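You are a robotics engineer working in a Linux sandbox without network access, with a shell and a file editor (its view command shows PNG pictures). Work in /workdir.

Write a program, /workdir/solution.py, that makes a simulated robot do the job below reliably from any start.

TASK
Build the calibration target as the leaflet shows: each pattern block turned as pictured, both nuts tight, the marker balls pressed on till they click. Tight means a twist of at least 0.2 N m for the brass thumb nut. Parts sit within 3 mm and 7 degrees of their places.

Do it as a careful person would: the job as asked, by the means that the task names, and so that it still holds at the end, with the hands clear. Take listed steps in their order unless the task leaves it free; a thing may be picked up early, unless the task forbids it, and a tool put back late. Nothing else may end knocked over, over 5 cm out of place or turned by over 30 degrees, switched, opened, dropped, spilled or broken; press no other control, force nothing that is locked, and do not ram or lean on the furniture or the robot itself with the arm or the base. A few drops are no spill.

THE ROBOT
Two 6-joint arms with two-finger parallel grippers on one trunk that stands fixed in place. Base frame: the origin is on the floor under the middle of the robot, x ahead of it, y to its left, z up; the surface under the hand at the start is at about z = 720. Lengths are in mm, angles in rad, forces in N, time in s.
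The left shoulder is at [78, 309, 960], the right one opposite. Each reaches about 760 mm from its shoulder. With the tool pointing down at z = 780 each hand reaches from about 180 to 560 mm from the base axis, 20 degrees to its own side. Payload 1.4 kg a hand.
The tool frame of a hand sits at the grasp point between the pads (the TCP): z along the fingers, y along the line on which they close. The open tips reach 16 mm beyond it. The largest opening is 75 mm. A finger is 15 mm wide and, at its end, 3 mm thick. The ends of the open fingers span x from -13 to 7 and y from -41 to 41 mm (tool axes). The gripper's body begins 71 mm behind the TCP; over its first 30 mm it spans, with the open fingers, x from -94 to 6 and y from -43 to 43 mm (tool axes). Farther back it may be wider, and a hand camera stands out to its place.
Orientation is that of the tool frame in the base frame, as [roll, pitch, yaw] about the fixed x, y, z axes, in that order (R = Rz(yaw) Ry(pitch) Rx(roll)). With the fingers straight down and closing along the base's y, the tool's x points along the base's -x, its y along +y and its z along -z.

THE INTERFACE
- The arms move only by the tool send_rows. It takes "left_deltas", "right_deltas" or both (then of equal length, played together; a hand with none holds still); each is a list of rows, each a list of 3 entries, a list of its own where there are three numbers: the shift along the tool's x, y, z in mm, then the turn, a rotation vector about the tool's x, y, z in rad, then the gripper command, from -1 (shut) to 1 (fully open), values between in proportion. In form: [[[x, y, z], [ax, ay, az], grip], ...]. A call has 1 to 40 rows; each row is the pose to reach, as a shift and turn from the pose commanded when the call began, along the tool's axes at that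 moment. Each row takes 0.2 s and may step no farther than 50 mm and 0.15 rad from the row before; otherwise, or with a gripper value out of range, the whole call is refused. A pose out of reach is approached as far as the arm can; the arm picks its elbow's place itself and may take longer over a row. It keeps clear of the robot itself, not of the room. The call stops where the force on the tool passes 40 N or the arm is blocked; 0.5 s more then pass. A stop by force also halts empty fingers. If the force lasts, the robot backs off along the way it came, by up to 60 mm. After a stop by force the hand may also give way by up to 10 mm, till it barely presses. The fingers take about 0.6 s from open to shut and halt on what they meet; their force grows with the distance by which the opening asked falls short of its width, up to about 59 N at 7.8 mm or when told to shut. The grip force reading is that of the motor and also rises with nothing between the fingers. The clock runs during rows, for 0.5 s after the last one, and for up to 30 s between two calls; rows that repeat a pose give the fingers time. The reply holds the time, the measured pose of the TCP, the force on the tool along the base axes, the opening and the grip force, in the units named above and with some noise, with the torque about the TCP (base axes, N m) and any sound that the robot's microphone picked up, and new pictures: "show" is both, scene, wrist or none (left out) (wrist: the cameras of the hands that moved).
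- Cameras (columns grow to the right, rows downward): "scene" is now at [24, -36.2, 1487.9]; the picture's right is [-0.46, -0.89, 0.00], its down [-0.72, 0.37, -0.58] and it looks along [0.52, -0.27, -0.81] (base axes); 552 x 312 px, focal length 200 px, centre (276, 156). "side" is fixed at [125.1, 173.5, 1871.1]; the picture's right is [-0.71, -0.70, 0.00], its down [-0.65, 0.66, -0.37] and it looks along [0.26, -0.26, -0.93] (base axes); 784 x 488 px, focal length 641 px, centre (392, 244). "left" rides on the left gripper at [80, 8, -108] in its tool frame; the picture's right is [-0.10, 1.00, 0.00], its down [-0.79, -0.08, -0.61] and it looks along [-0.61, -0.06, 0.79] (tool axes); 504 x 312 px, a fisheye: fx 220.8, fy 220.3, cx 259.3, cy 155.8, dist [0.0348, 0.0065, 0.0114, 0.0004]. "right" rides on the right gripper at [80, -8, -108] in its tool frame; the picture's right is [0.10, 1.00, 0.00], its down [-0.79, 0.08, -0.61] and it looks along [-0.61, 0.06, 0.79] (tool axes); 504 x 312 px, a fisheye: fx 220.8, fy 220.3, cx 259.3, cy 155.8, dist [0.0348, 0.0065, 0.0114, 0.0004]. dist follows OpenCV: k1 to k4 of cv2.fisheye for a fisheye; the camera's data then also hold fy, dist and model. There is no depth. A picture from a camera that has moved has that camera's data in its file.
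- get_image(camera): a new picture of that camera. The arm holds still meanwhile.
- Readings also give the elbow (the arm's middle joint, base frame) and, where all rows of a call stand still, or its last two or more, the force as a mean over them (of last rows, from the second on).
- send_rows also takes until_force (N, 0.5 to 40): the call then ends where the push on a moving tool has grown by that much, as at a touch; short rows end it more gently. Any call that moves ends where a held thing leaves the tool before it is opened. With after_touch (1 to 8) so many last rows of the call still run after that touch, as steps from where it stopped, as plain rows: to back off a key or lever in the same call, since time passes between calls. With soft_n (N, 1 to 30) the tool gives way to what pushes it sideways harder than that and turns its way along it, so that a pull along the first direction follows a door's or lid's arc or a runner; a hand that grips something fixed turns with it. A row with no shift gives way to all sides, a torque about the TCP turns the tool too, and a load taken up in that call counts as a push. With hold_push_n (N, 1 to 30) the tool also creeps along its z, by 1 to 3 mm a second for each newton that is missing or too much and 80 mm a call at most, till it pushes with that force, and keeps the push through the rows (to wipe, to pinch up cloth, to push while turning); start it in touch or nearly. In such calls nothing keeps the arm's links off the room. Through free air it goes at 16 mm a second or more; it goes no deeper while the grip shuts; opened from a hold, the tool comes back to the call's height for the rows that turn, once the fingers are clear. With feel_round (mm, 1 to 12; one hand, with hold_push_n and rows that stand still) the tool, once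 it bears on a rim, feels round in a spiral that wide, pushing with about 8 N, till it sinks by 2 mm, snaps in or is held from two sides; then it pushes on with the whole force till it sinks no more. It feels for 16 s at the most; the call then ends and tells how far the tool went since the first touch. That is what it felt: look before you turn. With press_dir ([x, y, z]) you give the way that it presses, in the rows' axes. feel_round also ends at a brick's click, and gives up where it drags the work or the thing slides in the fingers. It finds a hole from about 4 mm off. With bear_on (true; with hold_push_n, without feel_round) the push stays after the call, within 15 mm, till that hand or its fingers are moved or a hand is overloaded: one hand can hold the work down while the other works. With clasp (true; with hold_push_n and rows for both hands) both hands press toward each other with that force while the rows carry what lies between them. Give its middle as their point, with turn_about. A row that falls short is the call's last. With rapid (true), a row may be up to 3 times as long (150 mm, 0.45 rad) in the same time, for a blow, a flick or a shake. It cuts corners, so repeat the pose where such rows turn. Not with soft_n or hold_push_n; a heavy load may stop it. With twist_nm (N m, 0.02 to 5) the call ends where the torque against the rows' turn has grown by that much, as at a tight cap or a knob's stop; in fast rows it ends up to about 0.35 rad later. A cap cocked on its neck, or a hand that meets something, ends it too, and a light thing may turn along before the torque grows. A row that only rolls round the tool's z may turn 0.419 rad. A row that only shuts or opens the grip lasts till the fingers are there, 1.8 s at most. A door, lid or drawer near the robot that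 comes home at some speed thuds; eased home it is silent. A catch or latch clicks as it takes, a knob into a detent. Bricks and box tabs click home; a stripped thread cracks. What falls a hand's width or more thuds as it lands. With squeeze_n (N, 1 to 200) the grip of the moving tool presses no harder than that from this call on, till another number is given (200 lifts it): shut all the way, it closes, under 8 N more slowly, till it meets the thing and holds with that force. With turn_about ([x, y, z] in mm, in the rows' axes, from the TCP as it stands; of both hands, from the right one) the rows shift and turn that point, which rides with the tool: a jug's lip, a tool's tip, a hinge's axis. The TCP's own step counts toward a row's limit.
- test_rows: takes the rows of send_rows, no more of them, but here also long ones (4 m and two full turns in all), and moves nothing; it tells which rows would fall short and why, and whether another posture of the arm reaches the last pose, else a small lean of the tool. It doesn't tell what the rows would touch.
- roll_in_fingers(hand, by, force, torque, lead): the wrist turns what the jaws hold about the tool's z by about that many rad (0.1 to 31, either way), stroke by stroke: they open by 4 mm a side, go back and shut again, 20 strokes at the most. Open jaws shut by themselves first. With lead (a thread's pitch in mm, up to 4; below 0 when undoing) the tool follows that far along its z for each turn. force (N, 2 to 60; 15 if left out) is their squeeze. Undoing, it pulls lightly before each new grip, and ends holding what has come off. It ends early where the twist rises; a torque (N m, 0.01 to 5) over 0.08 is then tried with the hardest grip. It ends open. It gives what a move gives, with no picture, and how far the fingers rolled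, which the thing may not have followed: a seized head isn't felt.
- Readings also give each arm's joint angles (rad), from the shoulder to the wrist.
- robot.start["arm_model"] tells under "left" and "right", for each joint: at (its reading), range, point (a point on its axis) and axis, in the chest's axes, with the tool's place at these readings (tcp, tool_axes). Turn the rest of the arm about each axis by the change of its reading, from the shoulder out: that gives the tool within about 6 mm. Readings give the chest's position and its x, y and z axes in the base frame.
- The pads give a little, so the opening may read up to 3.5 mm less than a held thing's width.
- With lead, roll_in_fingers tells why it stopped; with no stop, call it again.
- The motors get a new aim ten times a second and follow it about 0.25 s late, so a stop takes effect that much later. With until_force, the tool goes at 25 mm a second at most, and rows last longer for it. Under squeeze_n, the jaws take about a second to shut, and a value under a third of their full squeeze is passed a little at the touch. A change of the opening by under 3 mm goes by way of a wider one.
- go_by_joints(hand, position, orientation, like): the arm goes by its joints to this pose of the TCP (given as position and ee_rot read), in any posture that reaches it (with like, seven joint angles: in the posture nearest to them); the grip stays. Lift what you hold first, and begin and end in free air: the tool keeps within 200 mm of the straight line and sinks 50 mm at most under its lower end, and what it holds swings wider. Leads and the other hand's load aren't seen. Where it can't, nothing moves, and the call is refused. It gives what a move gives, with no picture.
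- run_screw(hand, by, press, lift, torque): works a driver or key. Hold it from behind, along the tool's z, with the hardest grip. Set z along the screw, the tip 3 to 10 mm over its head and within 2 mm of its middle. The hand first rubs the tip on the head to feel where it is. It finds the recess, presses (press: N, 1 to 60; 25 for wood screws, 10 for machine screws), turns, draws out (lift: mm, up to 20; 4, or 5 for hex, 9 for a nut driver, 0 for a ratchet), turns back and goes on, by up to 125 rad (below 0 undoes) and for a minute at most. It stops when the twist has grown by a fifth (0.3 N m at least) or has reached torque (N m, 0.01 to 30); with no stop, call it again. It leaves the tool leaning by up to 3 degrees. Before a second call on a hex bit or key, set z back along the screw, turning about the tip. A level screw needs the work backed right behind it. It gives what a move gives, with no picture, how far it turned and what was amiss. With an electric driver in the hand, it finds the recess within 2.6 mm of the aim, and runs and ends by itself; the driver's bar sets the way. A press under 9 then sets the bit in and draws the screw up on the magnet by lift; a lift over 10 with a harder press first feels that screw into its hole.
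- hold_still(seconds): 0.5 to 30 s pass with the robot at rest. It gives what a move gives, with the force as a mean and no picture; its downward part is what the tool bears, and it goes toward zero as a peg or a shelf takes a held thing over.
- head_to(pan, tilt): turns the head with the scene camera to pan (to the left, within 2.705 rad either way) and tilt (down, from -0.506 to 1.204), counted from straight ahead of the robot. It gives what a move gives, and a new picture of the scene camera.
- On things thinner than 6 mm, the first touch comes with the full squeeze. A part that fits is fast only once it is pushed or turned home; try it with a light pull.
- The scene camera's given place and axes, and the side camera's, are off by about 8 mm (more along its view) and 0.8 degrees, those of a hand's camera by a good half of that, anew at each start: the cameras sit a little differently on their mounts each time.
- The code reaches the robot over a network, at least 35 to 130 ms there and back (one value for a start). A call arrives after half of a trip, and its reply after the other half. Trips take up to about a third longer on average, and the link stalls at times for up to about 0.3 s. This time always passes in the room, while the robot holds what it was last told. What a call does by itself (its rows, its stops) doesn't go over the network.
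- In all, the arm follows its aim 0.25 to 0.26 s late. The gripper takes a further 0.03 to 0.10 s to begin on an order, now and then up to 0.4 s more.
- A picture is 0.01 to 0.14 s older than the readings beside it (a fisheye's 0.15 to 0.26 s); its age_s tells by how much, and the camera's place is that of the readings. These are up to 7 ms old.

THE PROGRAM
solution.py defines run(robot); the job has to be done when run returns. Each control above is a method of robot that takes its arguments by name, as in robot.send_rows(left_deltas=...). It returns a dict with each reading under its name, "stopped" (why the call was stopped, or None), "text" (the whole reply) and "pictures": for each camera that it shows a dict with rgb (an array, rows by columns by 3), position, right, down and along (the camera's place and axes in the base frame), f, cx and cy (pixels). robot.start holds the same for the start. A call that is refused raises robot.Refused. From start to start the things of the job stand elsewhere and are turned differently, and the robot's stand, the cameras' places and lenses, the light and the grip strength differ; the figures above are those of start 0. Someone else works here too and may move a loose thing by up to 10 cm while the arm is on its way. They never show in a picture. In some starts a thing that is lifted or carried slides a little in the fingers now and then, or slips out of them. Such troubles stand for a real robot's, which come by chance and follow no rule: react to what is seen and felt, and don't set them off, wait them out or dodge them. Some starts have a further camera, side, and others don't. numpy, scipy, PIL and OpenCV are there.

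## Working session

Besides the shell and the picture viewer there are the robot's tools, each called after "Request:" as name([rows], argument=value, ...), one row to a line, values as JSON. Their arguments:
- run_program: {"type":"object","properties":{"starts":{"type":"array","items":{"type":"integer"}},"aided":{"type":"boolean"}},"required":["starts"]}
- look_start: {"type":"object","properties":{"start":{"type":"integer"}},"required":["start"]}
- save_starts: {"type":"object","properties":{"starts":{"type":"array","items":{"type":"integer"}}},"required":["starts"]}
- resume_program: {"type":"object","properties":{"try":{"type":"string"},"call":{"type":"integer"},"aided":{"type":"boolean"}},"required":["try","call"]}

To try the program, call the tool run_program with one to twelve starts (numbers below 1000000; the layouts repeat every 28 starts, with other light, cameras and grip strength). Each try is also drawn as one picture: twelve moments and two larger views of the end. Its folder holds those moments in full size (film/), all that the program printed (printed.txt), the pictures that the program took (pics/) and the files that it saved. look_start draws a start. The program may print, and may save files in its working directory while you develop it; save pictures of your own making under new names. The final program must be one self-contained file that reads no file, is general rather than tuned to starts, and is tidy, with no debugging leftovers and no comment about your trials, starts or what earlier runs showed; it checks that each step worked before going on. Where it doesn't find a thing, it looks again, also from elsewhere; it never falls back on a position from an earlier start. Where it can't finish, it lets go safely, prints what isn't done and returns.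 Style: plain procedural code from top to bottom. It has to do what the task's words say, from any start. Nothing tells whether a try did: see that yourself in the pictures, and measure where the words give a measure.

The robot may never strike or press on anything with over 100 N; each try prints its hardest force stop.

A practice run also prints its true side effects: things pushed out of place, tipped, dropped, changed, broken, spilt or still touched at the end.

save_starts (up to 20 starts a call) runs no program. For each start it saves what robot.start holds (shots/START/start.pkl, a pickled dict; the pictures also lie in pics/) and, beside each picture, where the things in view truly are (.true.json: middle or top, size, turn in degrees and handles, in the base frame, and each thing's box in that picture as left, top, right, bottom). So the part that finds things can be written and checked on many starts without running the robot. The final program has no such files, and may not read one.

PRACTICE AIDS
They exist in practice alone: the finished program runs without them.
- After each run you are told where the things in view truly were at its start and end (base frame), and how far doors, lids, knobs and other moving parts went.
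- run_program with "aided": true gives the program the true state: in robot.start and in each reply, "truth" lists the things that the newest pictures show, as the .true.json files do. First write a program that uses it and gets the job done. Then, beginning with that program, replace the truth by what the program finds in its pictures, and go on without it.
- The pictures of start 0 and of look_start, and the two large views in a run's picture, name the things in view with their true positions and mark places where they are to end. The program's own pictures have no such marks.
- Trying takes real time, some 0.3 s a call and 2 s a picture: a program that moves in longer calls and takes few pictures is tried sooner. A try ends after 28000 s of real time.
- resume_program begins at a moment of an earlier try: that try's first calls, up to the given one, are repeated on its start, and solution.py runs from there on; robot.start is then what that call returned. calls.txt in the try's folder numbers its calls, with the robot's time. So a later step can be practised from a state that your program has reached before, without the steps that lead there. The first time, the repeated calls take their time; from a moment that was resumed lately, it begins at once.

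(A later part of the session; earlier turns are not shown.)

```bash
cd /workdir && cat src/h_plan.py
```

```text
# ---------------------------------------------------------------- keeping clear

GRID_CORNER, GRID_SIZE = np.array([100, -750]), np.array([850, 1500])


def relief(bodies, margin):
    """Heights of the bodies on a 1 mm grid, each body widened by the margin."""
    heights = np.full(GRID_SIZE, TABLE, np.float32)
    hulls = [apply(T, part.centre + part.corners) for T, shapes in bodies + job.keep_off for part in shapes]
    for corners in sorted(hulls, key=lambda corners: corners[:, 2].max()):
        outline = cv2.convexHull((corners[:, :2] - GRID_CORNER).round().astype(np.int32)[:, ::-1].copy())
        cv2.fillConvexPoly(heights, outline, corners[:, 2].max())
        cv2.polylines(heights, [outline], True, corners[:, 2].max(), 2 * margin)
    return heights


def clearances(heights, P):
    cells = np.clip((P[..., :2] - GRID_CORNER).round().astype(int), 0, GRID_SIZE - 1)
    return P[..., 2] - heights[cells[..., 0], cells[..., 1]]


def headroom(heights, T, points):
    """How far the points of a body at T are above a relief at the least."""
    return clearances(heights, apply(T, points)).min()


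def cloud(shapes, step):
    """The shapes' corners, and points about a step apart on the lines between them."""
    points = [part.centre + np.linspace(a, b, int(norm(b - a) / step) + 2)
              for part in shapes for a, b in combinations(part.corners, 2)]
    points = np.concatenate(points)
    return np.r_[corners_of(shapes), points[np.unique((points / step).round(), axis=0, return_index=True)[1]]]


FINGER_CLOUD, HAND_CLOUD, WRIST_CLOUD = cloud(FINGERS[1], 9), cloud(HAND, 22), cloud(WRIST_ROOM, 25)


def finger_cloud(opening):
    finger = FINGER_CLOUD + Y * opening / 2
    return np.r_[finger, finger * [1, -1, 1]]


def eased(n):
    return (1 - np.cos(np.pi * np.arange(1, n + 1) / n)) / 2


def reachable_joints(arm, T):
    return np.clip(joints_for(arm, T), JOINT_LOW + 0.04, JOINT_HIGH - 0.04)


def climb(arm, T, start, end):
    """Postures for a straight move between two heights above T."""
    n = int(abs(end - start) / 9) + 2 if abs(end - start) > 1 else 0
    return [reachable_joints(arm, shift(Z * (start + (end - start) * s)) @ T) for s in eased(n)]


def route(arm, goal):
    """Postures that lead up, across and down to the goal, as low as the things in between allow."""
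    start, heights = arm.local, np.maximum(relief(bodies_but(arm.load), 18), TABLE + 14)
    points = np.r_[finger_cloud(max(arm.gap, arm.opening)), HAND_CLOUD]
    if arm.load:
        points = np.r_[points, apply(arm.load.local, cloud(arm.load.shapes, 12))]
    for level in np.arange(min(start[2, 3], goal[2, 3], 1000), 1001, 8):
        up, down = max(level - start[2, 3], 0), max(level - goal[2, 3], 0)
        A, B = shift(Z * up) @ start, shift(Z * down) @ goal
        a, b = reachable_joints(arm, A), reachable_joints(arm, B)
        n = int(max(norm((B - A)[:3, 3]) / 24, np.abs(b - a).max() / 0.08)) + 3
        across = [a + (b - a) * s for s in eased(n)]
        if all(headroom(heights, true_pose(arm.name, q, job.errors), points) > 16 for q in [a] + across):
            break
    return climb(arm, start, 0, up) + across + climb(arm, goal, down, 0)


def travel(arm, goal):
    for other in job.arms.values():
        if other is not arm:
            park(other)
    arm.parked, job.bound = False, goal
    must(follow(arm, route(arm, goal), rest=4), f"the {arm.name} arm was stopped")


def lookout(arm, reach, height, inward, turn, tilt):
    """A tool pose given from the arm's shoulder; angles count toward the other arm."""
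    s = -SIDE[arm.name]
    return tool_pose(shoulder(arm.name) + rz(s * inward) @ [reach, 0, height - 960], s * (inward + turn), tilt)


def park(arm):
    if not arm.parked:
        arm.parked = follow(arm, route(arm, lookout(arm, 255, 950, -0.1, 0.3, 0.1)))


# ---------------------------------------------------------------- choosing grips

TILT_STEP = np.pi / 22
IMPOSSIBLE = Record(cost=np.inf)
FOR_SEATING, FOR_MOVING, FOR_FALLEN = range(3)


def grip_points(kind, colour):
    """Where a part may be held: a frame on it, how far beyond the TCP that lies, a surcharge, and the hold's grade."""
    point = Z * KINDS[kind].grip
    if kind == "post":
        heights = sorted({max(SHAFT[colour] - 45, point[2]), SHAFT[colour] - 12})
        points = [(shift(Z * z), 10, 0.002 * z, FOR_SEATING) for z in heights] + [(shift(Z * heights[0]), 16, 1.5, FOR_SEATING)]
        return points + [(shift(Z * z), 10, 1.5, FOR_FALLEN) for z in (10, 26)]
    points = [(shift(point), 10, 0.0, FOR_SEATING), (shift(point), 13, 1.0, FOR_SEATING)]
    if kind == "bar":
        points += [(shift(point + X * x), 10, 0.7, FOR_SEATING) for x in (-40, 40)]
        points += [(pose(rx(cant), point + Z), 10, 0.2, FOR_MOVING) for cant in (-0.25, 0.25)]
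        points += [(pose(rx(k * np.pi / 2), [x, 0, 7]) @ shift(Z * (6.5 if k % 2 else 4)), 10 + shy, shy / 4 + 0.1, FOR_FALLEN)
                   for k, x, shy in product((1, 2, 3), (-75, -52, 52, 75), (0, 5))]
    elif kind == "ball":
        points += [(pose(rx(cant), point), 10, 2.0, FOR_FALLEN) for cant in (-0.6, -0.3, 0.3, 0.6)]
    else:
        points += [(shift(2 * part_shapes(kind, colour)[0].centre - point - Z), 10, 1.5, FOR_FALLEN)]
    return points


@cache
def holds_on(kind, colour, purpose):
    """Every hold on a part: a key that like holds share, a surcharge, and the tool's pose in the part's frame."""
    sides, alike, holds = KINDS[kind].sides, KINDS[kind].alike, []
    for n, ((frame, depth, surcharge, grade), step) in enumerate(product(grip_points(kind, colour), range(44))):
        grip = frame @ tool_pose([0, 0, 0], 0, step * TILT_STEP) @ shift(-Z * depth)
        holds += [((n, side % (sides // alike)), surcharge, pose(rz(np.pi / 2 + 2 * np.pi * side / sides)) @ grip)
                  for side in range(sides) if grade <= purpose]
    keys, surcharges, poses = zip(*holds)
    return keys, np.array(surcharges), np.array(poses)


def strain(arm, T):
    """A cost that grows toward the joints' ends and toward a straight elbow."""
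    q = joints_for(arm, T)
    room, bend = min((q - JOINT_LOW).min(), (JOINT_HIGH - q).min()), q[2] - FOREARM_BEND
    return 0.004 / room ** 2 + 0.15 / bend ** 3 if room > 0.055 and bend > 0.3 and abs(q[4]) < 1.25 else np.inf


def surroundings(*left_out):
    return {margin: relief(bodies_but(*left_out), margin) for margin in (2, 7, 15)}


def crowding(around, T, opening):
    """A cost for the hand being near other things."""
    fingers = finger_cloud(opening)
    if headroom(around[2], T, fingers) < 0.5 or headroom(around[7], T, HAND_CLOUD) < 4:
        return np.inf
    if T[2, 0] > 0.3 and headroom(around[15], shift(apply(T, -WRIST_TO_TOOL)), WRIST_CLOUD) < 0:
        return np.inf
    return 0.25 * (headroom(around[7], T, fingers) < 0.5) + 0.25 * (headroom(around[15], T, HAND_CLOUD) < 14)


def effort(arm, tool, thing, T, around, plays):
    """The cost of holding a thing that is at T, and the play by which the jaws then open.
    It is higher near the poses at which the present step has gone wrong."""
    kind, cost = KINDS[thing.kind], strain(arm, tool)
    if cost == np.inf:
        return cost, 0
    cost, play = min((cost + crowding(around, tool, kind.width + play) + 0.08 * (plays[0] - play), play) for play in plays)
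    if cost == np.inf or room_to_move(joints_for(arm, shift(Z * 35) @ tool)) < 0.01:
        return np.inf, 0
    sight = np.linspace((tool @ arm.mount)[:3, 3], T[:3, 3] + Z * (kind.rim + 4), 30)[:-6]
    cost += 0.5 * (headroom(around[2], np.eye(4), sight) < 0)
    for other in job.mishaps:
        cost += 0.6 * np.exp(-norm((tool - other)[:2, 3] / 40) ** 2 - 8 * np.sum((tool - other)[:3, :3] ** 2))
    return cost, play


def grips(thing, T, around, seating=False):
    """The ways to hold a thing that is at T: the cheapest one for each arm and key."""
    purpose = FOR_SEATING if seating else FOR_MOVING if thing.upright else FOR_FALLEN
    keys, surcharges, poses = holds_on(thing.kind, thing.colour, purpose)
    tools, ways, plays = T @ poses, {}, [8] if seating else [16, 9]
    tilt, cant = np.arctan2(-tools[:, 2, 0], -tools[:, 2, 2]), tools[:, 2, 1]
    for arm in job.arms.values():
        askew = wrap(heading_of(tools.transpose(1, 2, 0)) - bearing(arm.name, T[:3, 3]))
        costs = surcharges + (tilt - 0.25) ** 2 + 0.04 * askew ** 2 + 10 * cant ** 2
        if seating and KINDS[thing.kind].catch < 1.5:
            costs += 12 * np.maximum(tilt - 0.45, 0) ** 2
        usable = np.flatnonzero((np.abs(askew) < 2.2) & (np.abs(cant) < (0.3 if thing.upright else 0.55)) & (tilt > -0.8) & (tilt < 1.05))
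        for k in usable[np.argsort(costs[usable])]:
            best = ways.get((arm.name, keys[k]), IMPOSSIBLE).cost
            if costs[k] < best:
                cost, play = effort(arm, tools[k], thing, T, around, plays)
                if costs[k] + cost < best:
                    ways[arm.name, keys[k]] = Record(cost=costs[k] + cost, arm=arm, grip=poses[k], play=play)
    return ways


def best_move(here, there, care):
    """The cheapest hold that works at both ends; care is the weight of the second end."""
    moves = [Record(cost=0.6 * here[key].cost + care * there[key].cost, pick=here[key], drop=there[key])
             for key in here if key in there]
    return min(moves, key=lambda move: move.cost, default=IMPOSSIBLE)


def laid(thing, R):
    """A part's pose, so turned, on a spot of the table."""
    return pose(R, -np.r_[R[:2] @ thing.shapes[0].centre, (corners_of(thing.shapes) @ R[2]).min()])


def ways_to_lie(thing):
    """A part's poses on a spot of the table, in up to three groups: upright, on its side, upside down."""
    sides = [ry(-1.38 if thing.kind == "ball" else -np.pi / 2) @ rz(k * np.pi / 2) for k in range(4 if thing.kind == "block" else 1)]
    groups = [[np.eye(3)], sides, [ry(np.pi)]][:{"bar": 1, "post": 2, "ball": 2}.get(thing.kind, 3)]
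    return [[laid(thing, R) for R in group] for group in groups]


def free_spots(thing, hands, lies, reserved=()):
    """Places with room round them on the part of the table that the kit covers, the handiest first."""
    spots = np.array(list(product(range(260, 600, 25), np.arange(*job.kit_span, 25), [TABLE])))
    awkward = sum(np.abs(norm((spots - shoulder(hand))[:, :2]) - 380) for hand in hands)
    spots = spots[np.argsort(norm(spots - place_of(thing)[:3, 3]) + 3 * awkward)]
    yaws = np.arange(0, 2 * np.pi / (KINDS[thing.kind].alike if abs(lies[0][2, 2]) > 0.5 else 1) - 0.01, np.pi / 6)
    for margin in (26, 12) if thing.upright else (70, 45, 26, 12):
        heights = relief(bodies_but(thing) + list(reserved), margin)
        for (x, y, _), yaw, lie in product(spots, yaws, lies):
            T = on_table(x, y, yaw) @ lie
            if all(250 < reach_of(hand, T) < 540 for hand in hands) \
                    and headroom(heights, T, thing.footprint) > -0.5 and on_known_table(apply(T, thing.footprint)):
                yield Record(on=None, local=T)


def on_known_table(P):
    return P[:, 0].min() > 230 and job.kit_span[0] < P[:, 1].min() and P[:, 1].max() < job.kit_span[1]


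def stations(thing, hands, lies, reserved):
    """Some places where a part may wait: empty sockets for an upright post, else spots on the table."""
    upright = lean_of(lies[0]) < 0.3
    if thing.kind == "post" and upright:
        return [seat for seat in job.seats if seat.kind == "post" and not seat.filled]
    teams = [[hand] for hand in SIDE if hand in hands] + [list(SIDE)]
    count = 144 // KINDS[thing.kind].sides if upright else 48
    return [spot for team in teams for spot in islice(free_spots(thing, team, lies, reserved), count)]


def plan_detour(thing, here, there, around, reserved=()):
    """A move to a place from which the thing's seat is reached well. A part that can't be stood up at once
    is laid so that the next move can bring it nearer to upright."""
    best = IMPOSSIBLE
    for lies in ways_to_lie(thing) if here else []:
        onward = {}
        for goal in stations(thing, {hand for hand, _ in here}, lies, reserved):
            ways = grips(thing, place_of(goal), around)
            move, rest = best_move(here, ways, 0.6), min(best_move(ways, there, 1.5).cost, 100)
            cost = move.cost + rest + norm((place_of(goal) - place_of(thing))[:3, 3]) / 2000
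            if cost < best.cost:
                best = Record(cost=cost, pick=move.pick, drop=move.drop, goal=goal)
            for key, way in ways.items():
                onward[key] = Record(cost=min(way.cost + rest, onward.get(key, IMPOSSIBLE).cost))
        if best.cost < (np.inf if thing.upright else 3.5):
            break
        there = onward
    return best


def plan_move(thing, seat):
    """The move that takes a thing to its seat, or else to a place where it can be gripped anew."""
    around = surroundings(thing)
    here, there = grips(thing, place_of(thing), around), grips(thing, place_of(seat), around, seating=True)
    if not thing.upright and thing.kind != "post":
        return plan_detour(thing, here, there, around)
    move = Record(**vars(best_move(here, there, 1.5)), goal=seat)
    if here and there and move.cost > 0.6 * cheapest(here) + 1.5 * cheapest(there) + 0.7:
        detour = plan_detour(thing, here, there, around)
        if detour.cost + 0.4 < move.cost:
            return detour
    return move


def cheapest(ways):
    return min((way.cost for way in ways.values()), default=np.inf)


DRAWN_BACK = shift(-Z * 80)


def plan_handover(thing):
    """How one hand can pick up the overturned bar and hold it out so that the other takes it from its top side."""
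    around, best, hand = surroundings(thing), IMPOSSIBLE, np.r_[finger_cloud(48), HAND_CLOUD]
    ways = sorted(grips(thing, place_of(thing), around).values(), key=lambda way: way.cost)
    for way, heading, tilt in product(ways, (-np.pi / 2, np.pi / 2), (0.2, 0.5)):
        taker = next(arm for arm in job.arms.values() if arm is not way.arm)
        grip = tool_pose(Z * KINDS[thing.kind].grip, heading, tilt) @ shift(-Z * 10)
        apart = norm(apply(way.grip, hand)[:, None] - apply(grip, hand)).min() if way.cost < best.cost else 0
        if apart < 18:
            continue
        facing = Rotation.align_vectors([SIDE[taker.name] * Y], [(way.grip - grip)[:3, 2]])[0].as_matrix()
        for x, swing, roll in product((340, 420), (-0.3, 0, 0.3), np.arange(0, 6.2, 0.3)):
            T = pose(rz(swing) @ ry(roll) @ facing, [x, 0, 920])
            cost = way.cost + 10 / apart
            for (arm, held), back in product(((way.arm, way.grip), (taker, grip)), (DRAWN_BACK, np.eye(4))):
                if cost < best.cost:
                    cost += strain(arm, T @ held @ back) + crowding(around, T @ held @ back, 48)
            if cost < best.cost:
                best = Record(cost=cost, pick=way, arm=taker, grip=grip, place=T)
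    return best


def plan_rake(thing):
    """How a hand that lies on its side can draw a far part nearer, with its lower fingertip on the part's far edge."""
    T, around, best = place_of(thing), surroundings(thing), IMPOSSIBLE
    corners = apply(T, corners_of(thing.shapes))
    middle, top = (corners.min(0) + corners.max(0)) / 2, corners[:, 2].max()
    walls = ConvexHull(corners[:, :2] - middle[:2]).equations
    for arm, turn in product(job.arms.values(), np.linspace(-0.75, 0.75, 11)):
        heading = bearing(arm.name, middle) + turn
        out = rz(heading) @ X
        extent = 1 / (walls[:, :2] @ out[:2] / -walls[:, 2]).max()
        lane = [headroom(around[2 if far < 40 else 7], shift(-out * far) @ T, thing.footprint) > -4
                for far in range(10, 121, 10)]
        way = -out * 10 * (lane + [False]).index(False)
        for side, tilt, overlap in product((-1, 1), (0.9, 1.0, 1.1, 1.2), (12, 6, 0)) if norm(way) >= 30 else []:
            tool = tool_pose([*(middle + out * (extent + overlap))[:2], top], heading, tilt) \
                @ pose(rz(side * np.pi / 2)) @ shift([0, side * 27.5, -16])
            cost = sum(strain(arm, P) + crowding(around, P, 50) for P in (tool, shift(way) @ tool))
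            cost += extent / 10 + tilt + turn ** 2 - overlap / 8 - norm(way) / 30
            if cost < best.cost:
                best = Record(cost=cost, arm=arm, grip=inv(T) @ tool, way=way)
    return best


# ---------------------------------------------------------------- choosing where to work

def swept(A, B, margin=0):
    """The ground that the plate covers on its way from A to B, as a body."""
    corners = corners_of(job.plate.shapes[:1])
    corners += np.sign(corners) * [margin, margin, 0]
    return np.eye(4), [solid("plate", np.r_[apply(A, corners), apply(B, corners)])]


def loose_parts():
    return [t for t in job.things if t.kind in KINDS and t.on is None and t.local is not None]


def gap_to(body, thing):
    """Roughly, the distance over the table between a convex body and a thing."""
    part = body[1][0]
    walls = part.planes[np.abs(part.planes[:, 2]) < 0.1]
    P = apply(inv(body[0]) @ place_of(thing), thing.footprint) - part.centre
    return (P @ walls[:, :3].T + walls[:, 3]).max(1).min()


def in_the_way(A, B):
    """The loose parts that the plate would meet or crowd on its way from A to B."""
    way, end = swept(A, B), swept(B, B)
    return [part for part in loose_parts() if gap_to(way, part) < 12 or gap_to(end, part) < 24]


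def reach_of(hand, T):
    return norm((T[:3, 3] - shoulder(hand))[:2])


def share_out(seats, plate_pose):
    """Gives each seat a part so that one arm reaches both as easily as can be; returns the cost."""
    parts = [t for t in job.things if t.kind in KINDS]
    costs = np.full((len(seats), len(parts)), 1e6)
    for (i, seat), (j, part) in product(enumerate(seats), enumerate(parts)):
        if (seat.kind, seat.colour) == (part.kind, part.colour):
            ends = [plate_pose @ seat.local] + ([place_of(part)] if part.local is not None else [])
            costs[i, j] = min(sum(np.exp((reach_of(hand, T) - 620) / 45) for T in ends) for hand in SIDE)
    rows, columns = linear_sum_assignment(costs)
    for i, j in zip(rows, columns):
        seats[i].part = parts[j]
    return costs[rows, columns].sum()


def work_place(seats):
    """Where the plate should lie so that the arms reach all seats and can turn the nuts from straight above."""
    now, options = settled(place_of(job.plate)), []
    for x, y in product(range(425, 500, 15), range(-180, 181, 15)):
        T = on_table(x, y, yaw_of(now))
        cost = sum(np.exp((min(reach_of(hand, T @ shift([*stud, 0])) for hand in SIDE) - 435) / 15) for stud in STUDS)
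        if cost < 20:
            way = swept(now, T)
            cost += share_out(seats, T) + 0.7 * len(in_the_way(now, T))
            cost += 0.5 * max(min(gap_to(swept(now, now), job.rack), 20) - gap_to(way, job.rack), 0)
            cost += 0.04 * max(50 - gap_to(swept(T, T), job.rack), 0) + 0.004 * norm((T - now)[:3, 3])
            options.append((cost, T))
    T = min(options, key=lambda option: option[0])[1]
    share_out(seats, T)
    return T


def widest_stroke(seat):
    """The arm that can turn a nut farthest in one go, and the headings from which and to which it turns."""
    around, best = surroundings(seat.part), (None, 0, 0)
    for arm in job.arms.values():
        first = None
        for heading in bearing(arm.name, place_of(seat)[:3, 3]) + np.arange(1.8, -1.81, -0.1):
            T = nut_grip(seat, heading, 5)
            free = room_to_move(joints_for(arm, T)) > 0.08 and crowding(around, T, 42) == 0
            first = (heading if first is None else first) if free else None
            if free and first - heading > best[1] - best[2]:
                best = arm, first, heading
    return best


def nut_grip(seat, heading, height):
    """The upright tool with its fingertips so high above the nut's seat."""
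    return tool_pose(place_of(seat)[:3, 3] + Z * height, heading, 0) @ shift([1.5, 0, -17])
```

```bash
cd /workdir && sed -n 1,290p src/j_do.py
```

```text
# ---------------------------------------------------------------- keeping track

def look_round(arm, free=True):
    """A view, with the plate and rack placed as it shows them. Only a hand that touches nothing is calibrated on."""
    view = look(arm)
    view.lacks = []
    for thing in (job.rack, job.plate):
        if norm((place_of(thing) - arm.local)[:3, 3]) < 330:
            loosen(thing, 0.3, 0.002)
            if see_landmark(view, thing, free) is False and not see_landmark(view, thing, free, slack=12):
                view.lacks.append(thing.kind)
    return view


def rely_on(view, thing):
    """Makes sure that the plate or rack is where the view was expected to show it."""
    if thing.kind in view.lacks:
        job.astray.append(thing)
        raise Setback(f"the {thing.kind} doesn't show where it was")


LOOK_ALIKES = {"block": [pose(rz(k * np.pi / 2)) for k in (1, 2, 3)], "bar": [shift(Y * 20), shift(-Y * 20)]}


def see_waiting(view, thing):
    """Checks that a part is still where it was, and gives its pose as the view shows it."""
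    T = place_of(thing)
    if thing.on is not None:
        fit = see_part(view, thing, T, SEATED)
        if not fit.good:
            rely_on(view, thing.on)
        if fit.gone:
            lose(thing, False)
            raise Setback(f"the {thing.kind} doesn't show where it was")
        return fit.pose if fit.good else T
    fit = see_part(view, thing, resting(thing, T), STANDING)
    if not fit.good:
        lose(thing, True)
        if thing.upright:
            search([view], thing, square(T, 230))
        raise Setback(f"the {thing.colour} {thing.kind} has moved")
    rivals = [see_part(view, thing, fit.pose @ change, SEATED) for change in LOOK_ALIKES.get(thing.kind, [])]
    put(thing, max([fit] + [rival for rival in rivals if rival.share > fit.share + 0.05], key=lambda fit: fit.share).pose)
    return thing.local


def see_neighbours(view, T):
    """Places the loose parts round a place as a view shows them; tells whether they all are about where they were."""
    moves = [0]
    for thing in loose_parts():
        was = thing.local
        if norm((was - T)[:2, 3]) < 200:
            fit = see_part(view, thing, resting(thing, was), STANDING)
            if fit.good and fit.share > 0.8:
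                put(thing, resting(thing, fit.pose))
            elif fit.gone:
                search([view], thing, square(was, 140))
            moves.append(norm((thing.local - was)[:2, 3]))
    return max(moves) < 20


def holds(arm, thing):
    width = KINDS[thing.kind].width
    return (width - 4.5 if thing.upright else 0.52 * width) < arm.gap < width + 4


def see_load(arm, free=True):
    """Looks at the held part, which may have slid or swung in the fingers."""
    thing = arm.load
    must(holds(arm, thing), f"the {thing.kind} has slipped out")
    view = look_round(arm, free)
    prior, pads = arm.local @ thing.gripped, pads_of(arm)
    fit = see_part(view, thing, prior, HELD, pads)
    if free and fit.share < 0.85:
        swung = [pads @ pose(ry(a)) @ inv(pads) @ prior for a in (0, -0.12, 0.12, -0.24, 0.24)]
        slid = max((see_part(view, thing, T, SLID, pads) for T in swung), key=lambda fit: fit.count * fit.share)
        if slid.share > max(fit.share + 0.15, 0.6) and slid.count > fit.count + 8:
            dbg('SLID %.2f/%d %.2f/%d' % (fit.share, fit.count, slid.share, slid.count), show(inv(pads) @ slid.pose @ inv(prior) @ pads))
            fit, thing.gripped = slid, inv(arm.local) @ slid.pose
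    put(thing, fit.pose if fit.good else prior, arm)
    return view


def sits(view, seat, thing):
    """Whether the view shows a part upright in a seat."""
    T = place_of(seat) @ shift(Z * KINDS[seat.kind].rest)
    fit = see_part(view, thing, T, RESTING)
    local = inv(T) @ fit.pose
    dbg('sits', '%.2f/%d' % (fit.share, fit.count), show(local))
    return fit.good and fit.share > 0.77 and norm(local[:2, 3]) < 2 and local[2, 3] < 2 and lean_of(local) < 0.06


# ---------------------------------------------------------------- picking up and putting down

def home_in(arm, goal, aim):
    """Brings the open hand down to a grip, and anew while it is off; aim tells from a view where the tool should be."""
    bias = np.zeros(3)
    for slack in (0.8, 1.0, 1.2, 1.4, 1.6):
        come_down(arm, shift(bias) @ goal)
        miss = (aim(look_round(arm, False)) - arm.local)[:3, 3]
        dbg('grip miss', rz(-heading_of(goal)) @ miss)
        if all(np.abs(rz(-heading_of(goal)) @ miss) < slack * np.array([2.8, 3.5, 2.2])):
            return
        bias = np.clip(bias + 0.6 * miss, -5, 5)
    raise Setback("the hand doesn't get to its place")


def pads_of(arm):
    """A level frame between the pads, its y along the line on which they close."""
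    return pose(rz(heading_of(arm.local)), apply(arm.local, Z * 10))


def see_between_fingers(view, thing, sizes):
    fit = see_part(view, thing, place_of(thing), sizes, pads_of(view.arm))
    return fit.pose if fit.good else place_of(thing)


def pick_up(thing, way):
    arm, grip = way.arm, way.grip
    tool = place_of(thing) @ grip
    over = max(top_of(thing) - tool[2, 3], 0) + 30
    arm.opening = KINDS[thing.kind].width + way.play
    travel(arm, shift(Z * (over + 35)) @ tool)
    view = look_round(arm)
    T = see_waiting(view, thing)
    must(see_neighbours(view, T), "a part has moved")
    glide(arm, shift(Z * over) @ T @ grip, 5)
    home_in(arm, see_waiting(look_round(arm), thing) @ grip, lambda view: see_between_fingers(view, thing, SEATED) @ grip)
    set_fingers(arm, 0, squeeze_n=200)
    must(holds(arm, thing), f"the grip missed the {thing.kind}")
    view = look_round(arm, False)
    centred = shift(-arm.local[:3, 1] * (inv(arm.local) @ place_of(thing) @ grip)[1, 3]) @ place_of(thing)
    put(thing, centred, arm)
    put(thing, see_between_fingers(view, thing, GRIPPED), arm)
    arm.load, thing.gripped, job.sounds = thing, thing.local, ""
    dbg('gripped', arm.gap, show(thing.local @ grip))
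    glide(arm, shift(Z * 20) @ arm.local, 3, rest=0)


def top_of(thing):
    return apply(place_of(thing), corners_of(thing.shapes))[:, 2].max()


def let_go(arm):
    """Opens the fingers a little and lifts them off the part."""
    thing, T = arm.load, place_of(arm.load)
    ease(arm)
    set_fingers(arm, KINDS[thing.kind].width + 8)
    put(thing, T, job.plate if gap_to(swept(*[settled(place_of(job.plate))] * 2), thing) < 0 else None)
    arm.load = None
    glide(arm, shift(Z * (top_of(thing) + 35 - arm.local[2, 3])) @ arm.local, 5)


def set_down(arm, T):
    thing = arm.load
    travel(arm, shift(Z * 40) @ T @ inv(thing.local))
    must(see_neighbours(see_load(arm), T), "a part has moved")
    follow(arm, line(arm, arm.local, shift(-Z * 3) @ T @ inv(thing.local), 3))
    let_go(arm)
    fit = see_part(look_round(arm), thing, resting(thing, place_of(thing)), STANDING)
    put(thing, fit.pose)
    if fit.share < 0.7 or not thing.upright or lean_of(T) > 0.3:
        lose(thing, False)


def see_miss(arm, seat, free):
    """How the held part stands to a seat: the level way that it lacks, how far its ends are turned off, its height."""
    see_load(arm, free)
    goal, lever = place_of(seat) @ arm.load.spin, KINDS[seat.kind].lever
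    local = inv(goal) @ place_of(arm.load)
    dbg('  at', show(inv(place_of(seat)) @ place_of(arm.load) @ inv(arm.load.spin)), np.round(job.reply[arm.name + '_wrist_force']), job.sounds)
    return Record(way=-goal[:3, :2] @ local[:2, 3], skew=max(abs(yaw_of(local)) * lever - 0.4, 0),
                  height=local[2, 3] + lever * abs(local[2, 1]))


def press_home(arm, seat, miss):
    """Pushes a part that has entered its seat down till it can only drop home."""
    kind = KINDS[seat.kind]
    for _ in range(4):
        if miss.height < kind.rest + 1.5:
            break
        nudge(arm, -Z * (miss.height - kind.rest + 3))
        miss = see_miss(arm, seat, False)
    return miss.height < (kind.rim + kind.rest) / 2


def snap_on(arm, seat, miss):
    """Presses a ball that is on its pin straight down, harder and harder, till it clicks."""
    for _ in range(7):
        if clicked():
            return True
        nudge(arm, 0.5 * miss.way - Z * max(miss.height, 0), 1.8)
        miss = see_miss(arm, seat, False)
    ease(arm)
    return clicked()


def over_rim(arm, seat, up):
    """The tool's pose with the held part so far above the rim of its seat."""
    return shift(Z * (KINDS[seat.kind].rim + up)) @ place_of(seat) @ arm.load.spin @ inv(arm.load.local)


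def line_up(arm, seat, aside):
    """Holds the part just over its seat, so far aside. Sticking joints don't make small moves sideways,
    so the hand comes down anew until it is near enough."""
    kind, bias = KINDS[seat.kind], rz(heading_of(arm.local)) @ X
    for hops in range(12):
        come_down(arm, shift(bias + aside) @ over_rim(arm, seat, 4))
        miss = see_miss(arm, seat, True)
        if norm(miss.way + aside) + miss.skew < kind.catch + 0.15 * hops:
            return miss
        bias += 0.4 * (miss.way + aside + Z * np.clip(kind.rim + 3.5 - miss.height, -3, 3))
    raise Setback(f"the {seat.kind} doesn't line up")


def plunge(arm, seat, miss):
    """Lowers a part that is lined up. If it lands on the rim, tells how it stands there."""
    rim = KINDS[seat.kind].rim
    for beyond in (4.5, 3, 3):
        nudge(arm, -Z * (max(miss.height - rim, 0) + beyond))
        miss = see_miss(arm, seat, False)
        if miss.height < rim - 3 or clicked():
            return None if (snap_on if seat.kind == "ball" else press_home)(arm, seat, miss) else miss
    return miss


def insert(arm, seat):
    """Puts the held part into a seat; tells whether it went in. The part may truly lie a little off where it is seen,
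    mostly along the line of sight: each landing on the rim rules out some of these errors."""
    travel(arm, over_rim(arm, seat, 32))
    rely_on(see_load(arm), job.plate)
    errors = np.array(list(product(np.linspace(-5, 5, 41), np.linspace(-2, 2, 17), [0])))
    odds = np.exp(-norm(errors / [1.2, 0.4, 1]))
    errors = errors @ rz(heading_of(arm.local)).T
    for _ in range(8):
        aim = line_up(arm, seat, -errors[odds.argmax()])
        landing = plunge(arm, seat, aim)
        if landing is None:
            return True
        for tried in (aim, landing):
            odds *= 1 - 0.65 * np.exp(-(norm(errors - tried.way) / KINDS[seat.kind].catch) ** 2)
        dbg('RETRY', seat.kind, -errors[odds.argmax()])
        low = arm.local
        glide(arm, shift(Z * (over_rim(arm, seat, 7) - low)[2, 3]) @ low, 4, rest=1)
        if clicked():
            glide(arm, low, 2)
            return True
    return False


def put_aside(arm):
    """Sets the held part down on a free spot, as it lies in the fingers now: upright if that can be done."""
    thing, around, alike = arm.load, surroundings(arm.load), KINDS[arm.load.kind].alike
    for lies in ways_to_lie(thing) + [[laid(thing, place_of(thing)[:3, :3])]]:
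        poses = [spot.local @ pose(rz(2 * np.pi * k / alike))
                 for spot in islice(free_spots(thing, [arm.name], lies), 60) for k in range(alike)]
        costs = [effort(arm, T @ inv(thing.local), thing, T, around, [16])[0] for T in poses]
        if min(costs, default=np.inf) < np.inf:
            return set_down(arm, poses[np.argmin(costs)])
    raise Setback(f"no place to put the {thing.kind} down")


def take(thing, move):
    """Begins a planned move."""
    tool = place_of(thing) @ move.pick.grip; dbg('MOVE', thing.kind, thing.colour, move.pick.arm.name, round(move.cost, 2), 'tilt', round(np.degrees(np.arctan2(-tool[2, 0], -tool[2, 2]))), show(place_of(thing))[[0, 1, 5]], '->', show(place_of(move.goal))[[0, 1, 2]], 'clock', job.reply['clock'], 'cpu', round(time.process_time()))
    thing.goal, thing.spin = move.goal, move.drop.grip @ inv(move.pick.grip)
    pick_up(thing, move.pick)


def overturned(thing):
    return thing.kind == "bar" and thing.local is not None and lean_of(place_of(thing)) > 0.7


def turn_over(thing):
    """Passes the overturned bar from one hand to the other, which then holds it right side up."""
    plan = plan_handover(thing)
    if plan.cost == np.inf:
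        lose(thing, False)
        raise Setback(f"no way to turn the {thing.kind} over")
    giver, taker, thing.goal = plan.pick.arm, plan.arm, None
    dbg('HANDOVER', giver.name, plan.cost, show(plan.place), joints_for(giver, plan.place @ plan.pick.grip), joints_for(taker, plan.place @ plan.grip))
    pick_up(thing, plan.pick)
    travel(giver, plan.place @ plan.pick.grip @ DRAWN_BACK)
    taker.opening, taker.parked = 48.0, False
    must(follow(taker, route(taker, plan.place @ plan.grip @ DRAWN_BACK)), f"the {taker.name} arm was stopped")
    glide(giver, plan.place @ plan.pick.grip)
    for back in (40, 16, 0):
        fit = see_part(look(taker), thing, place_of(thing), HELD_OUT)
```

```bash
cd /workdir && sed -n 291,550p src/j_do.py; cat dev/xb.py mk.sh
```

```text
        follow(taker, line(taker, taker.local, fit.pose @ plan.grip @ shift(-Z * back), 4))
    set_fingers(taker, 0, squeeze_n=200)
    taken = holds(taker, thing)
    free = giver if taken else taker
    set_fingers(free, 48)
    if taken:
        giver.load, taker.load, thing.upright = None, thing, True
        put(thing, see_part(look(taker), thing, taker.local @ inv(plan.grip), SLID, taker.local).pose, taker)
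        thing.gripped = thing.local
    glide(free, free.local @ DRAWN_BACK, 5)
    must(taken, f"the {thing.kind} wasn't taken over")


def deliver(arm):
    """Takes the held part to where it was bound, or puts it aside if it doesn't go there."""
    thing, goal = arm.load, arm.load.goal
    if goal is None:
        put_aside(arm)
    elif goal.on is None:
        thing.goal = None
        set_down(arm, goal.local @ thing.spin)
    elif insert(arm, goal):
        let_go(arm)
        if not (clicked() if thing.kind == "ball" else sits(look_round(arm), goal, thing)):
            lose(thing, False)
            raise Setback(f"the {thing.kind} doesn't sit right")
        put(thing, place_of(goal), job.plate)
        goal.filled = goal.part is thing
    else:
        thing.goal = None
        raise Setback(f"the {thing.kind} doesn't go in")


def back_off(arm):
    """Frees a hand after a setback and lifts it, with what it still holds."""
    if arm.load and not holds(arm, arm.load):
        lose(arm.load, False)
        arm.load = None
    if not arm.load and arm.opening == 0:
        set_fingers(arm, arm.gap + 10)
    if not arm.parked:
        follow(arm, climb(arm, arm.local, 0, np.clip(900 - arm.local[2, 3], 5, 60)))


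def persist(step, *arguments):
    """Repeats a step until it says that it is done."""
    job.mishaps = []
    for _ in range(30):
        try:
            while job.astray:
                regain(job.astray[-1])
                job.astray.pop()
            for arm in job.arms.values():
                if arm.load:
                    deliver(arm)
            if step(*arguments):
                return
        except Setback as why:
            print("setback:", why)
            dbg('SETBACK', why)
            for arm in job.arms.values():
                back_off(arm)
            job.mishaps.append(job.bound)
            if len(job.mishaps) == PATIENCE:
                break
    raise Setback("too many setbacks")


PATIENCE = 8


# ---------------------------------------------------------------- the leaflet's steps

def pulled(arm, T, force):
    """The pose to command so that the soft arm, at T, pulls with a force."""
    q = joints_for(arm, T)
    return forward(arm.name, q + give(arm, q, force))


def rake(thing, plan):
    """Draws a part over the table to where it can be gripped."""
    arm, turned = plan.arm, place_of(thing)[:3, :3]
    arm.opening = 50.0
    dbg('RAKE', thing.kind, arm.name, plan.cost, show(place_of(thing)), plan.way, joints_for(arm, place_of(thing) @ plan.grip))
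    travel(arm, shift(Z * 50) @ place_of(thing) @ plan.grip)
    for up in (22, 8):
        tool = pose(turned, see_waiting(look_round(arm), thing)[:3, 3]) @ plan.grip
        dbg('rake at', show(inv(tool) @ arm.local))
        glide(arm, shift(Z * up) @ tool, 4)
    before, n = place_of(thing), int(norm(plan.way) / 4)
    force = plan.way / norm(plan.way) - 2.5 * Z
    send(arm, [pulled(arm, tool, force * share) for share in eased(8)] + [pulled(arm, tool, force)] * 2)
    dbg('rake on', (arm.local - tool)[:3, 3], look(arm) and 0)
    send(arm, [pulled(arm, shift(plan.way * share) @ tool, force) for share in [*eased(n), 1, 1]])
    dbg('rake end', (arm.local - tool)[:3, 3], look(arm) and 0)
    ease(arm)
    put(thing, shift(plan.way) @ before)
    glide(arm, shift(Z * 60) @ arm.local, 5)
    lose(thing, True)
    if search([look_round(arm)], thing, square(before, 160)):
        must(norm((place_of(thing) - before)[:2, 3]) > 15, f"the {thing.kind} didn't come along")


def pull_plate(now, goal):
    """Slides the plate toward the goal by the rib between two pockets."""
    way, around, options = (goal - now)[:3, 3], surroundings(job.plate), []
    dbg('PULL', show(now), show(goal))
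    for arm, y, tilt in product(job.arms.values(), (-23, 23), (0.2, 0.3, 0.45, 0.6, 0.72)):
        grip = tool_pose([-62, y, DECK + 1.5], 0, tilt) @ shift([-6, 0, -17])
        lever = abs(np.cross([-62, y, 0], way)[2]) / norm(way)
        cost = sum(strain(arm, T @ grip) + crowding(around, T @ grip, 32) for T in (now, goal))
        options.append((cost + 8 * (tilt - 0.3) ** 2 + lever / 100, arm, grip))
    cost, arm, grip = min(options, key=lambda option: option[0])
    must(cost < np.inf, "no way to grip the plate")
    arm.opening = 32.0
    travel(arm, shift(Z * 55) @ now @ grip)
    view = look_round(arm)
    rely_on(view, job.plate)
    must(see_neighbours(view, goal), "a part has moved")
    glide(arm, shift(Z * 24) @ place_of(job.plate) @ grip, 4)
    rely_on(look_round(arm), job.plate)
    home_in(arm, place_of(job.plate) @ grip, lambda _: place_of(job.plate) @ grip)
    set_fingers(arm, 0, squeeze_n=200)
    dbg('rib', arm.gap, show(inv(place_of(job.plate) @ grip) @ arm.local))
    must(9 < arm.gap < 15, "the grip missed the plate's rib")
    start, force = arm.local, 12 * way / norm(way)
    path = [shift(way * share) @ start for share in np.linspace(0, 1, int(norm(way) / 5) + 2)]
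    path = path[:1] * 4 + [T for T in path if apply(pulled(arm, T, force), HAND_CLOUD)[:, 0].min() > 172]
    shares = [0.25, 0.5, 0.75] + [1] * (len(path) + 1) + [0.75, 0.5, 0.25, 0]
    send(arm, [pulled(arm, T, force * share) for T, share in zip(path + path[-1:] * 8, shares)])
    job.pulls += 1
    note_landmark(job.plate, arm.local @ inv(start) @ now, 8, 0.06)
    ease(arm)
    set_fingers(arm, 32)
    glide(arm, shift(Z * 80) @ arm.local)
    rely_on(look_round(arm), job.plate)


def place_plate(goal):
    """Brings the plate within easy reach, having cleared its way."""
    now = settled(place_of(job.plate))
    if norm((goal - now)[:3, 3]) < 14 + 9 * job.pulls:
        return True
    for seat in job.seats:
        thing = seat.part
        if thing.local is None and thing.last is not None:
            find_again(seat)
        if overturned(thing):
            turn_over(thing)
            return False
        if any(thing is other for other in in_the_way(now, goal)):
            around = surroundings(thing)
            there = grips(thing, goal @ seat.local, surroundings(*job.things), seating=True)
            move = plan_detour(thing, grips(thing, place_of(thing), around), there, around, [swept(now, goal, 14)])
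            if move.cost < np.inf:
                take(thing, move)
                return False
    pull_plate(now, goal)
    return False


def seat_part(seat):
    thing = seat.part
    if not seat.filled and thing.local is None:
        find_again(seat)
    if seat.filled:
        return True
    if overturned(thing):
        turn_over(thing)
        return False
    T, move = place_of(thing), plan_move(thing, seat)
    far = thing.upright and T[2, 3] < TABLE + 6 and thing.kind in ("block", "nut", "level", "bar") \
        and min(reach_of(hand, T) for hand in SIDE) > 480
    raking = plan_rake(thing) if far and (move.cost == np.inf or move.pick.cost > 1.4) else IMPOSSIBLE
    if raking.cost < (np.inf if move.cost == np.inf else -0.5):
        rake(thing, raking)
    elif move.cost < np.inf:
        take(thing, move)
    else:
        lose(thing, True)
        raise Setback(f"no way to grip the {seat.kind}")
    return False


def twist_on(arm):
    return job.reply[arm.name + "_torque"][2]


def turn_hand(arm, seat, headings, heights, pace):
    n = int(max(abs(headings[1] - headings[0]) / pace, abs(heights[1] - heights[0]) / 2.5)) + 2
    return [joints_for(arm, nut_grip(seat, *step)) for step in np.linspace(*zip(headings, heights), n)]


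def tighten(seat):
    """Runs a nut down with a light grip, stroke by stroke, and tries after each whether a hard grip meets resistance."""
    arm, first, last = widest_stroke(seat)
    must(first - last > 1.0, "no room to turn the nut")
    arm.opening, heading, idle, twists = 42.0, first, [], [0]
    travel(arm, nut_grip(seat, first, 45))
    rely_on(look_round(arm), job.plate)
    glide(arm, nut_grip(seat, first, 18), 4)
    for _ in range(int(70 / (first - last - 0.4))):
        view = look_round(arm)
        rely_on(view, job.plate)
        fit = see_part(view, seat.part, place_of(seat) @ shift(Z * 2), RESTING)
        height = (inv(place_of(seat)) @ fit.pose)[2, 3]
        dbg('nut height', round(height, 1))
        if max(twists) > 0.33 and height < 1.3:
            glide(arm, shift(Z * 35) @ arm.local, 5)
            return True
        back = turn_hand(arm, seat, (heading, first), (18, 18), 0.135) + turn_hand(arm, seat, (first, first), (18, 7), 1)
        must(follow(arm, back), "the hand was stopped")
        set_fingers(arm, 0, squeeze_n=22)
        must(holds(arm, seat.part), "the grip missed the nut")
        heading = last + 0.5
        must(follow(arm, turn_hand(arm, seat, (first, heading), (5, 5), 0.12)), "the hand was stopped")
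        idle.append(twist_on(arm))
        set_fingers(arm, 0, squeeze_n=200)
        twists = []
        for turn in (0.15, 0.07, 0.07, 0.07, 0.07, 0.07):
            follow(arm, turn_hand(arm, seat, (heading, heading - turn), (5, 5), 0.05))
            heading -= turn
            twists.append(twist_on(arm) - min(np.median(idle), 0.1))
            if not 0.12 < twists[-1] < 0.42:
                break
        dbg('stroke', idle[-1], np.round(twists, 2).tolist(), arm.gap, show(inv(nut_grip(seat, heading, 5)) @ arm.local))
        ease(arm)
        set_fingers(arm, 42)
    return False


def build():
    """Goes through the leaflet."""
    find_kit()
    job.seats = leaflet_steps()
    persist(place_plate, work_place(job.seats))
    for seat in job.seats:
        persist(seat_part, seat)
        if seat.kind == "nut":
            persist(tighten, seat)
        seat.done = True


def run(robot):
    set_up(robot)
    try:
        build()
    except (Setback, robot.Refused) as why:
        print("stopped:", why)
        print("not done:", ", ".join(f"{seat.colour} {seat.kind}" for seat in job.seats if not seat.done) or "everything")
    for arm in job.arms.values():
        try:
            if arm.load:
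                put_aside(arm)
        except (Setback, robot.Refused) as why:
            print("while letting go:", why)
        park(arm)
# ---- experiment harness (not part of the final program)
import pickle, time, os, sys
np.set_printoptions(precision=1, suppress=True, linewidth=200)
cv2.setNumThreads(1)
CAP = 1500
class Logged:
    def __init__(s, robot):
        s.robot = robot; s.start = robot.start; s.Refused = robot.Refused; s.file = open('log.pkl', 'wb'); s.n = -1
        s.keep('start', {}, robot.start)
    def keep(s, name, kw, r):
        s.n += 1
        lean = {**r, 'pictures': {c: {k: v for k, v in p.items() if k != 'rgb'} for c, p in (r.get('pictures') or {}).items()}}
        pickle.dump(dict(name=name, tag='', kw=kw, r=lean, state=snapshot() if s.n else None), s.file); s.file.flush()
    def __getattr__(s, name):
        def f(**kw):
            if s.n > CAP: raise SystemExit
            r = getattr(s.robot, name)(**kw)
            s.keep(name, kw, r)
            if r.get('truth'): job.truth = r['truth']
            extra = [l for l in r['text'].split('\n') if l and not l.startswith(('clock', 'left_', 'right_', 'chest', 'head pan', 'right joints allow', 'left joints allow', 'stops so far'))]
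            if extra and name != 'get_image': dbg('!!', ' | '.join(extra)[:300])
            return r
        return f
def snapshot():
    who = lambda on: None if on is None else getattr(on, 'name', None) or [t is on for t in job.things].index(True)
    return dict(errors=job.errors, doubt=job.doubt, mounts={h: a.mount for h, a in job.arms.items()}, span=getattr(job, 'kit_span', None),
                things=[(t.kind, t.colour, who(t.on), t.local, {k: v for k, v in vars(t).items() if k in ('gripped', 'spin', 'upright', 'last')}) for t in job.things])
def dbg(*a):
    with open('dbg.txt', 'a') as f: print('#%d' % (job.robot.n + getattr(job, 'ncalls', 0)), *a, file=f)
def show(T):
    v = untwist(T); return np.r_[v[:3], np.degrees(v[3:])].round(1)
_run = run
def run(robot):
    try: _run(Logged(robot))
    except SystemExit: print('gave up')
    dbg('END', job.reply['clock'], 'cpu', round(time.process_time()), show(place_of(job.plate)))
#!/bin/bash
cat /workdir/src/[a-z]_*.py /workdir/dev/xb.py "$@" > /workdir/solution.py
python3 /workdir/dev/check.py
```

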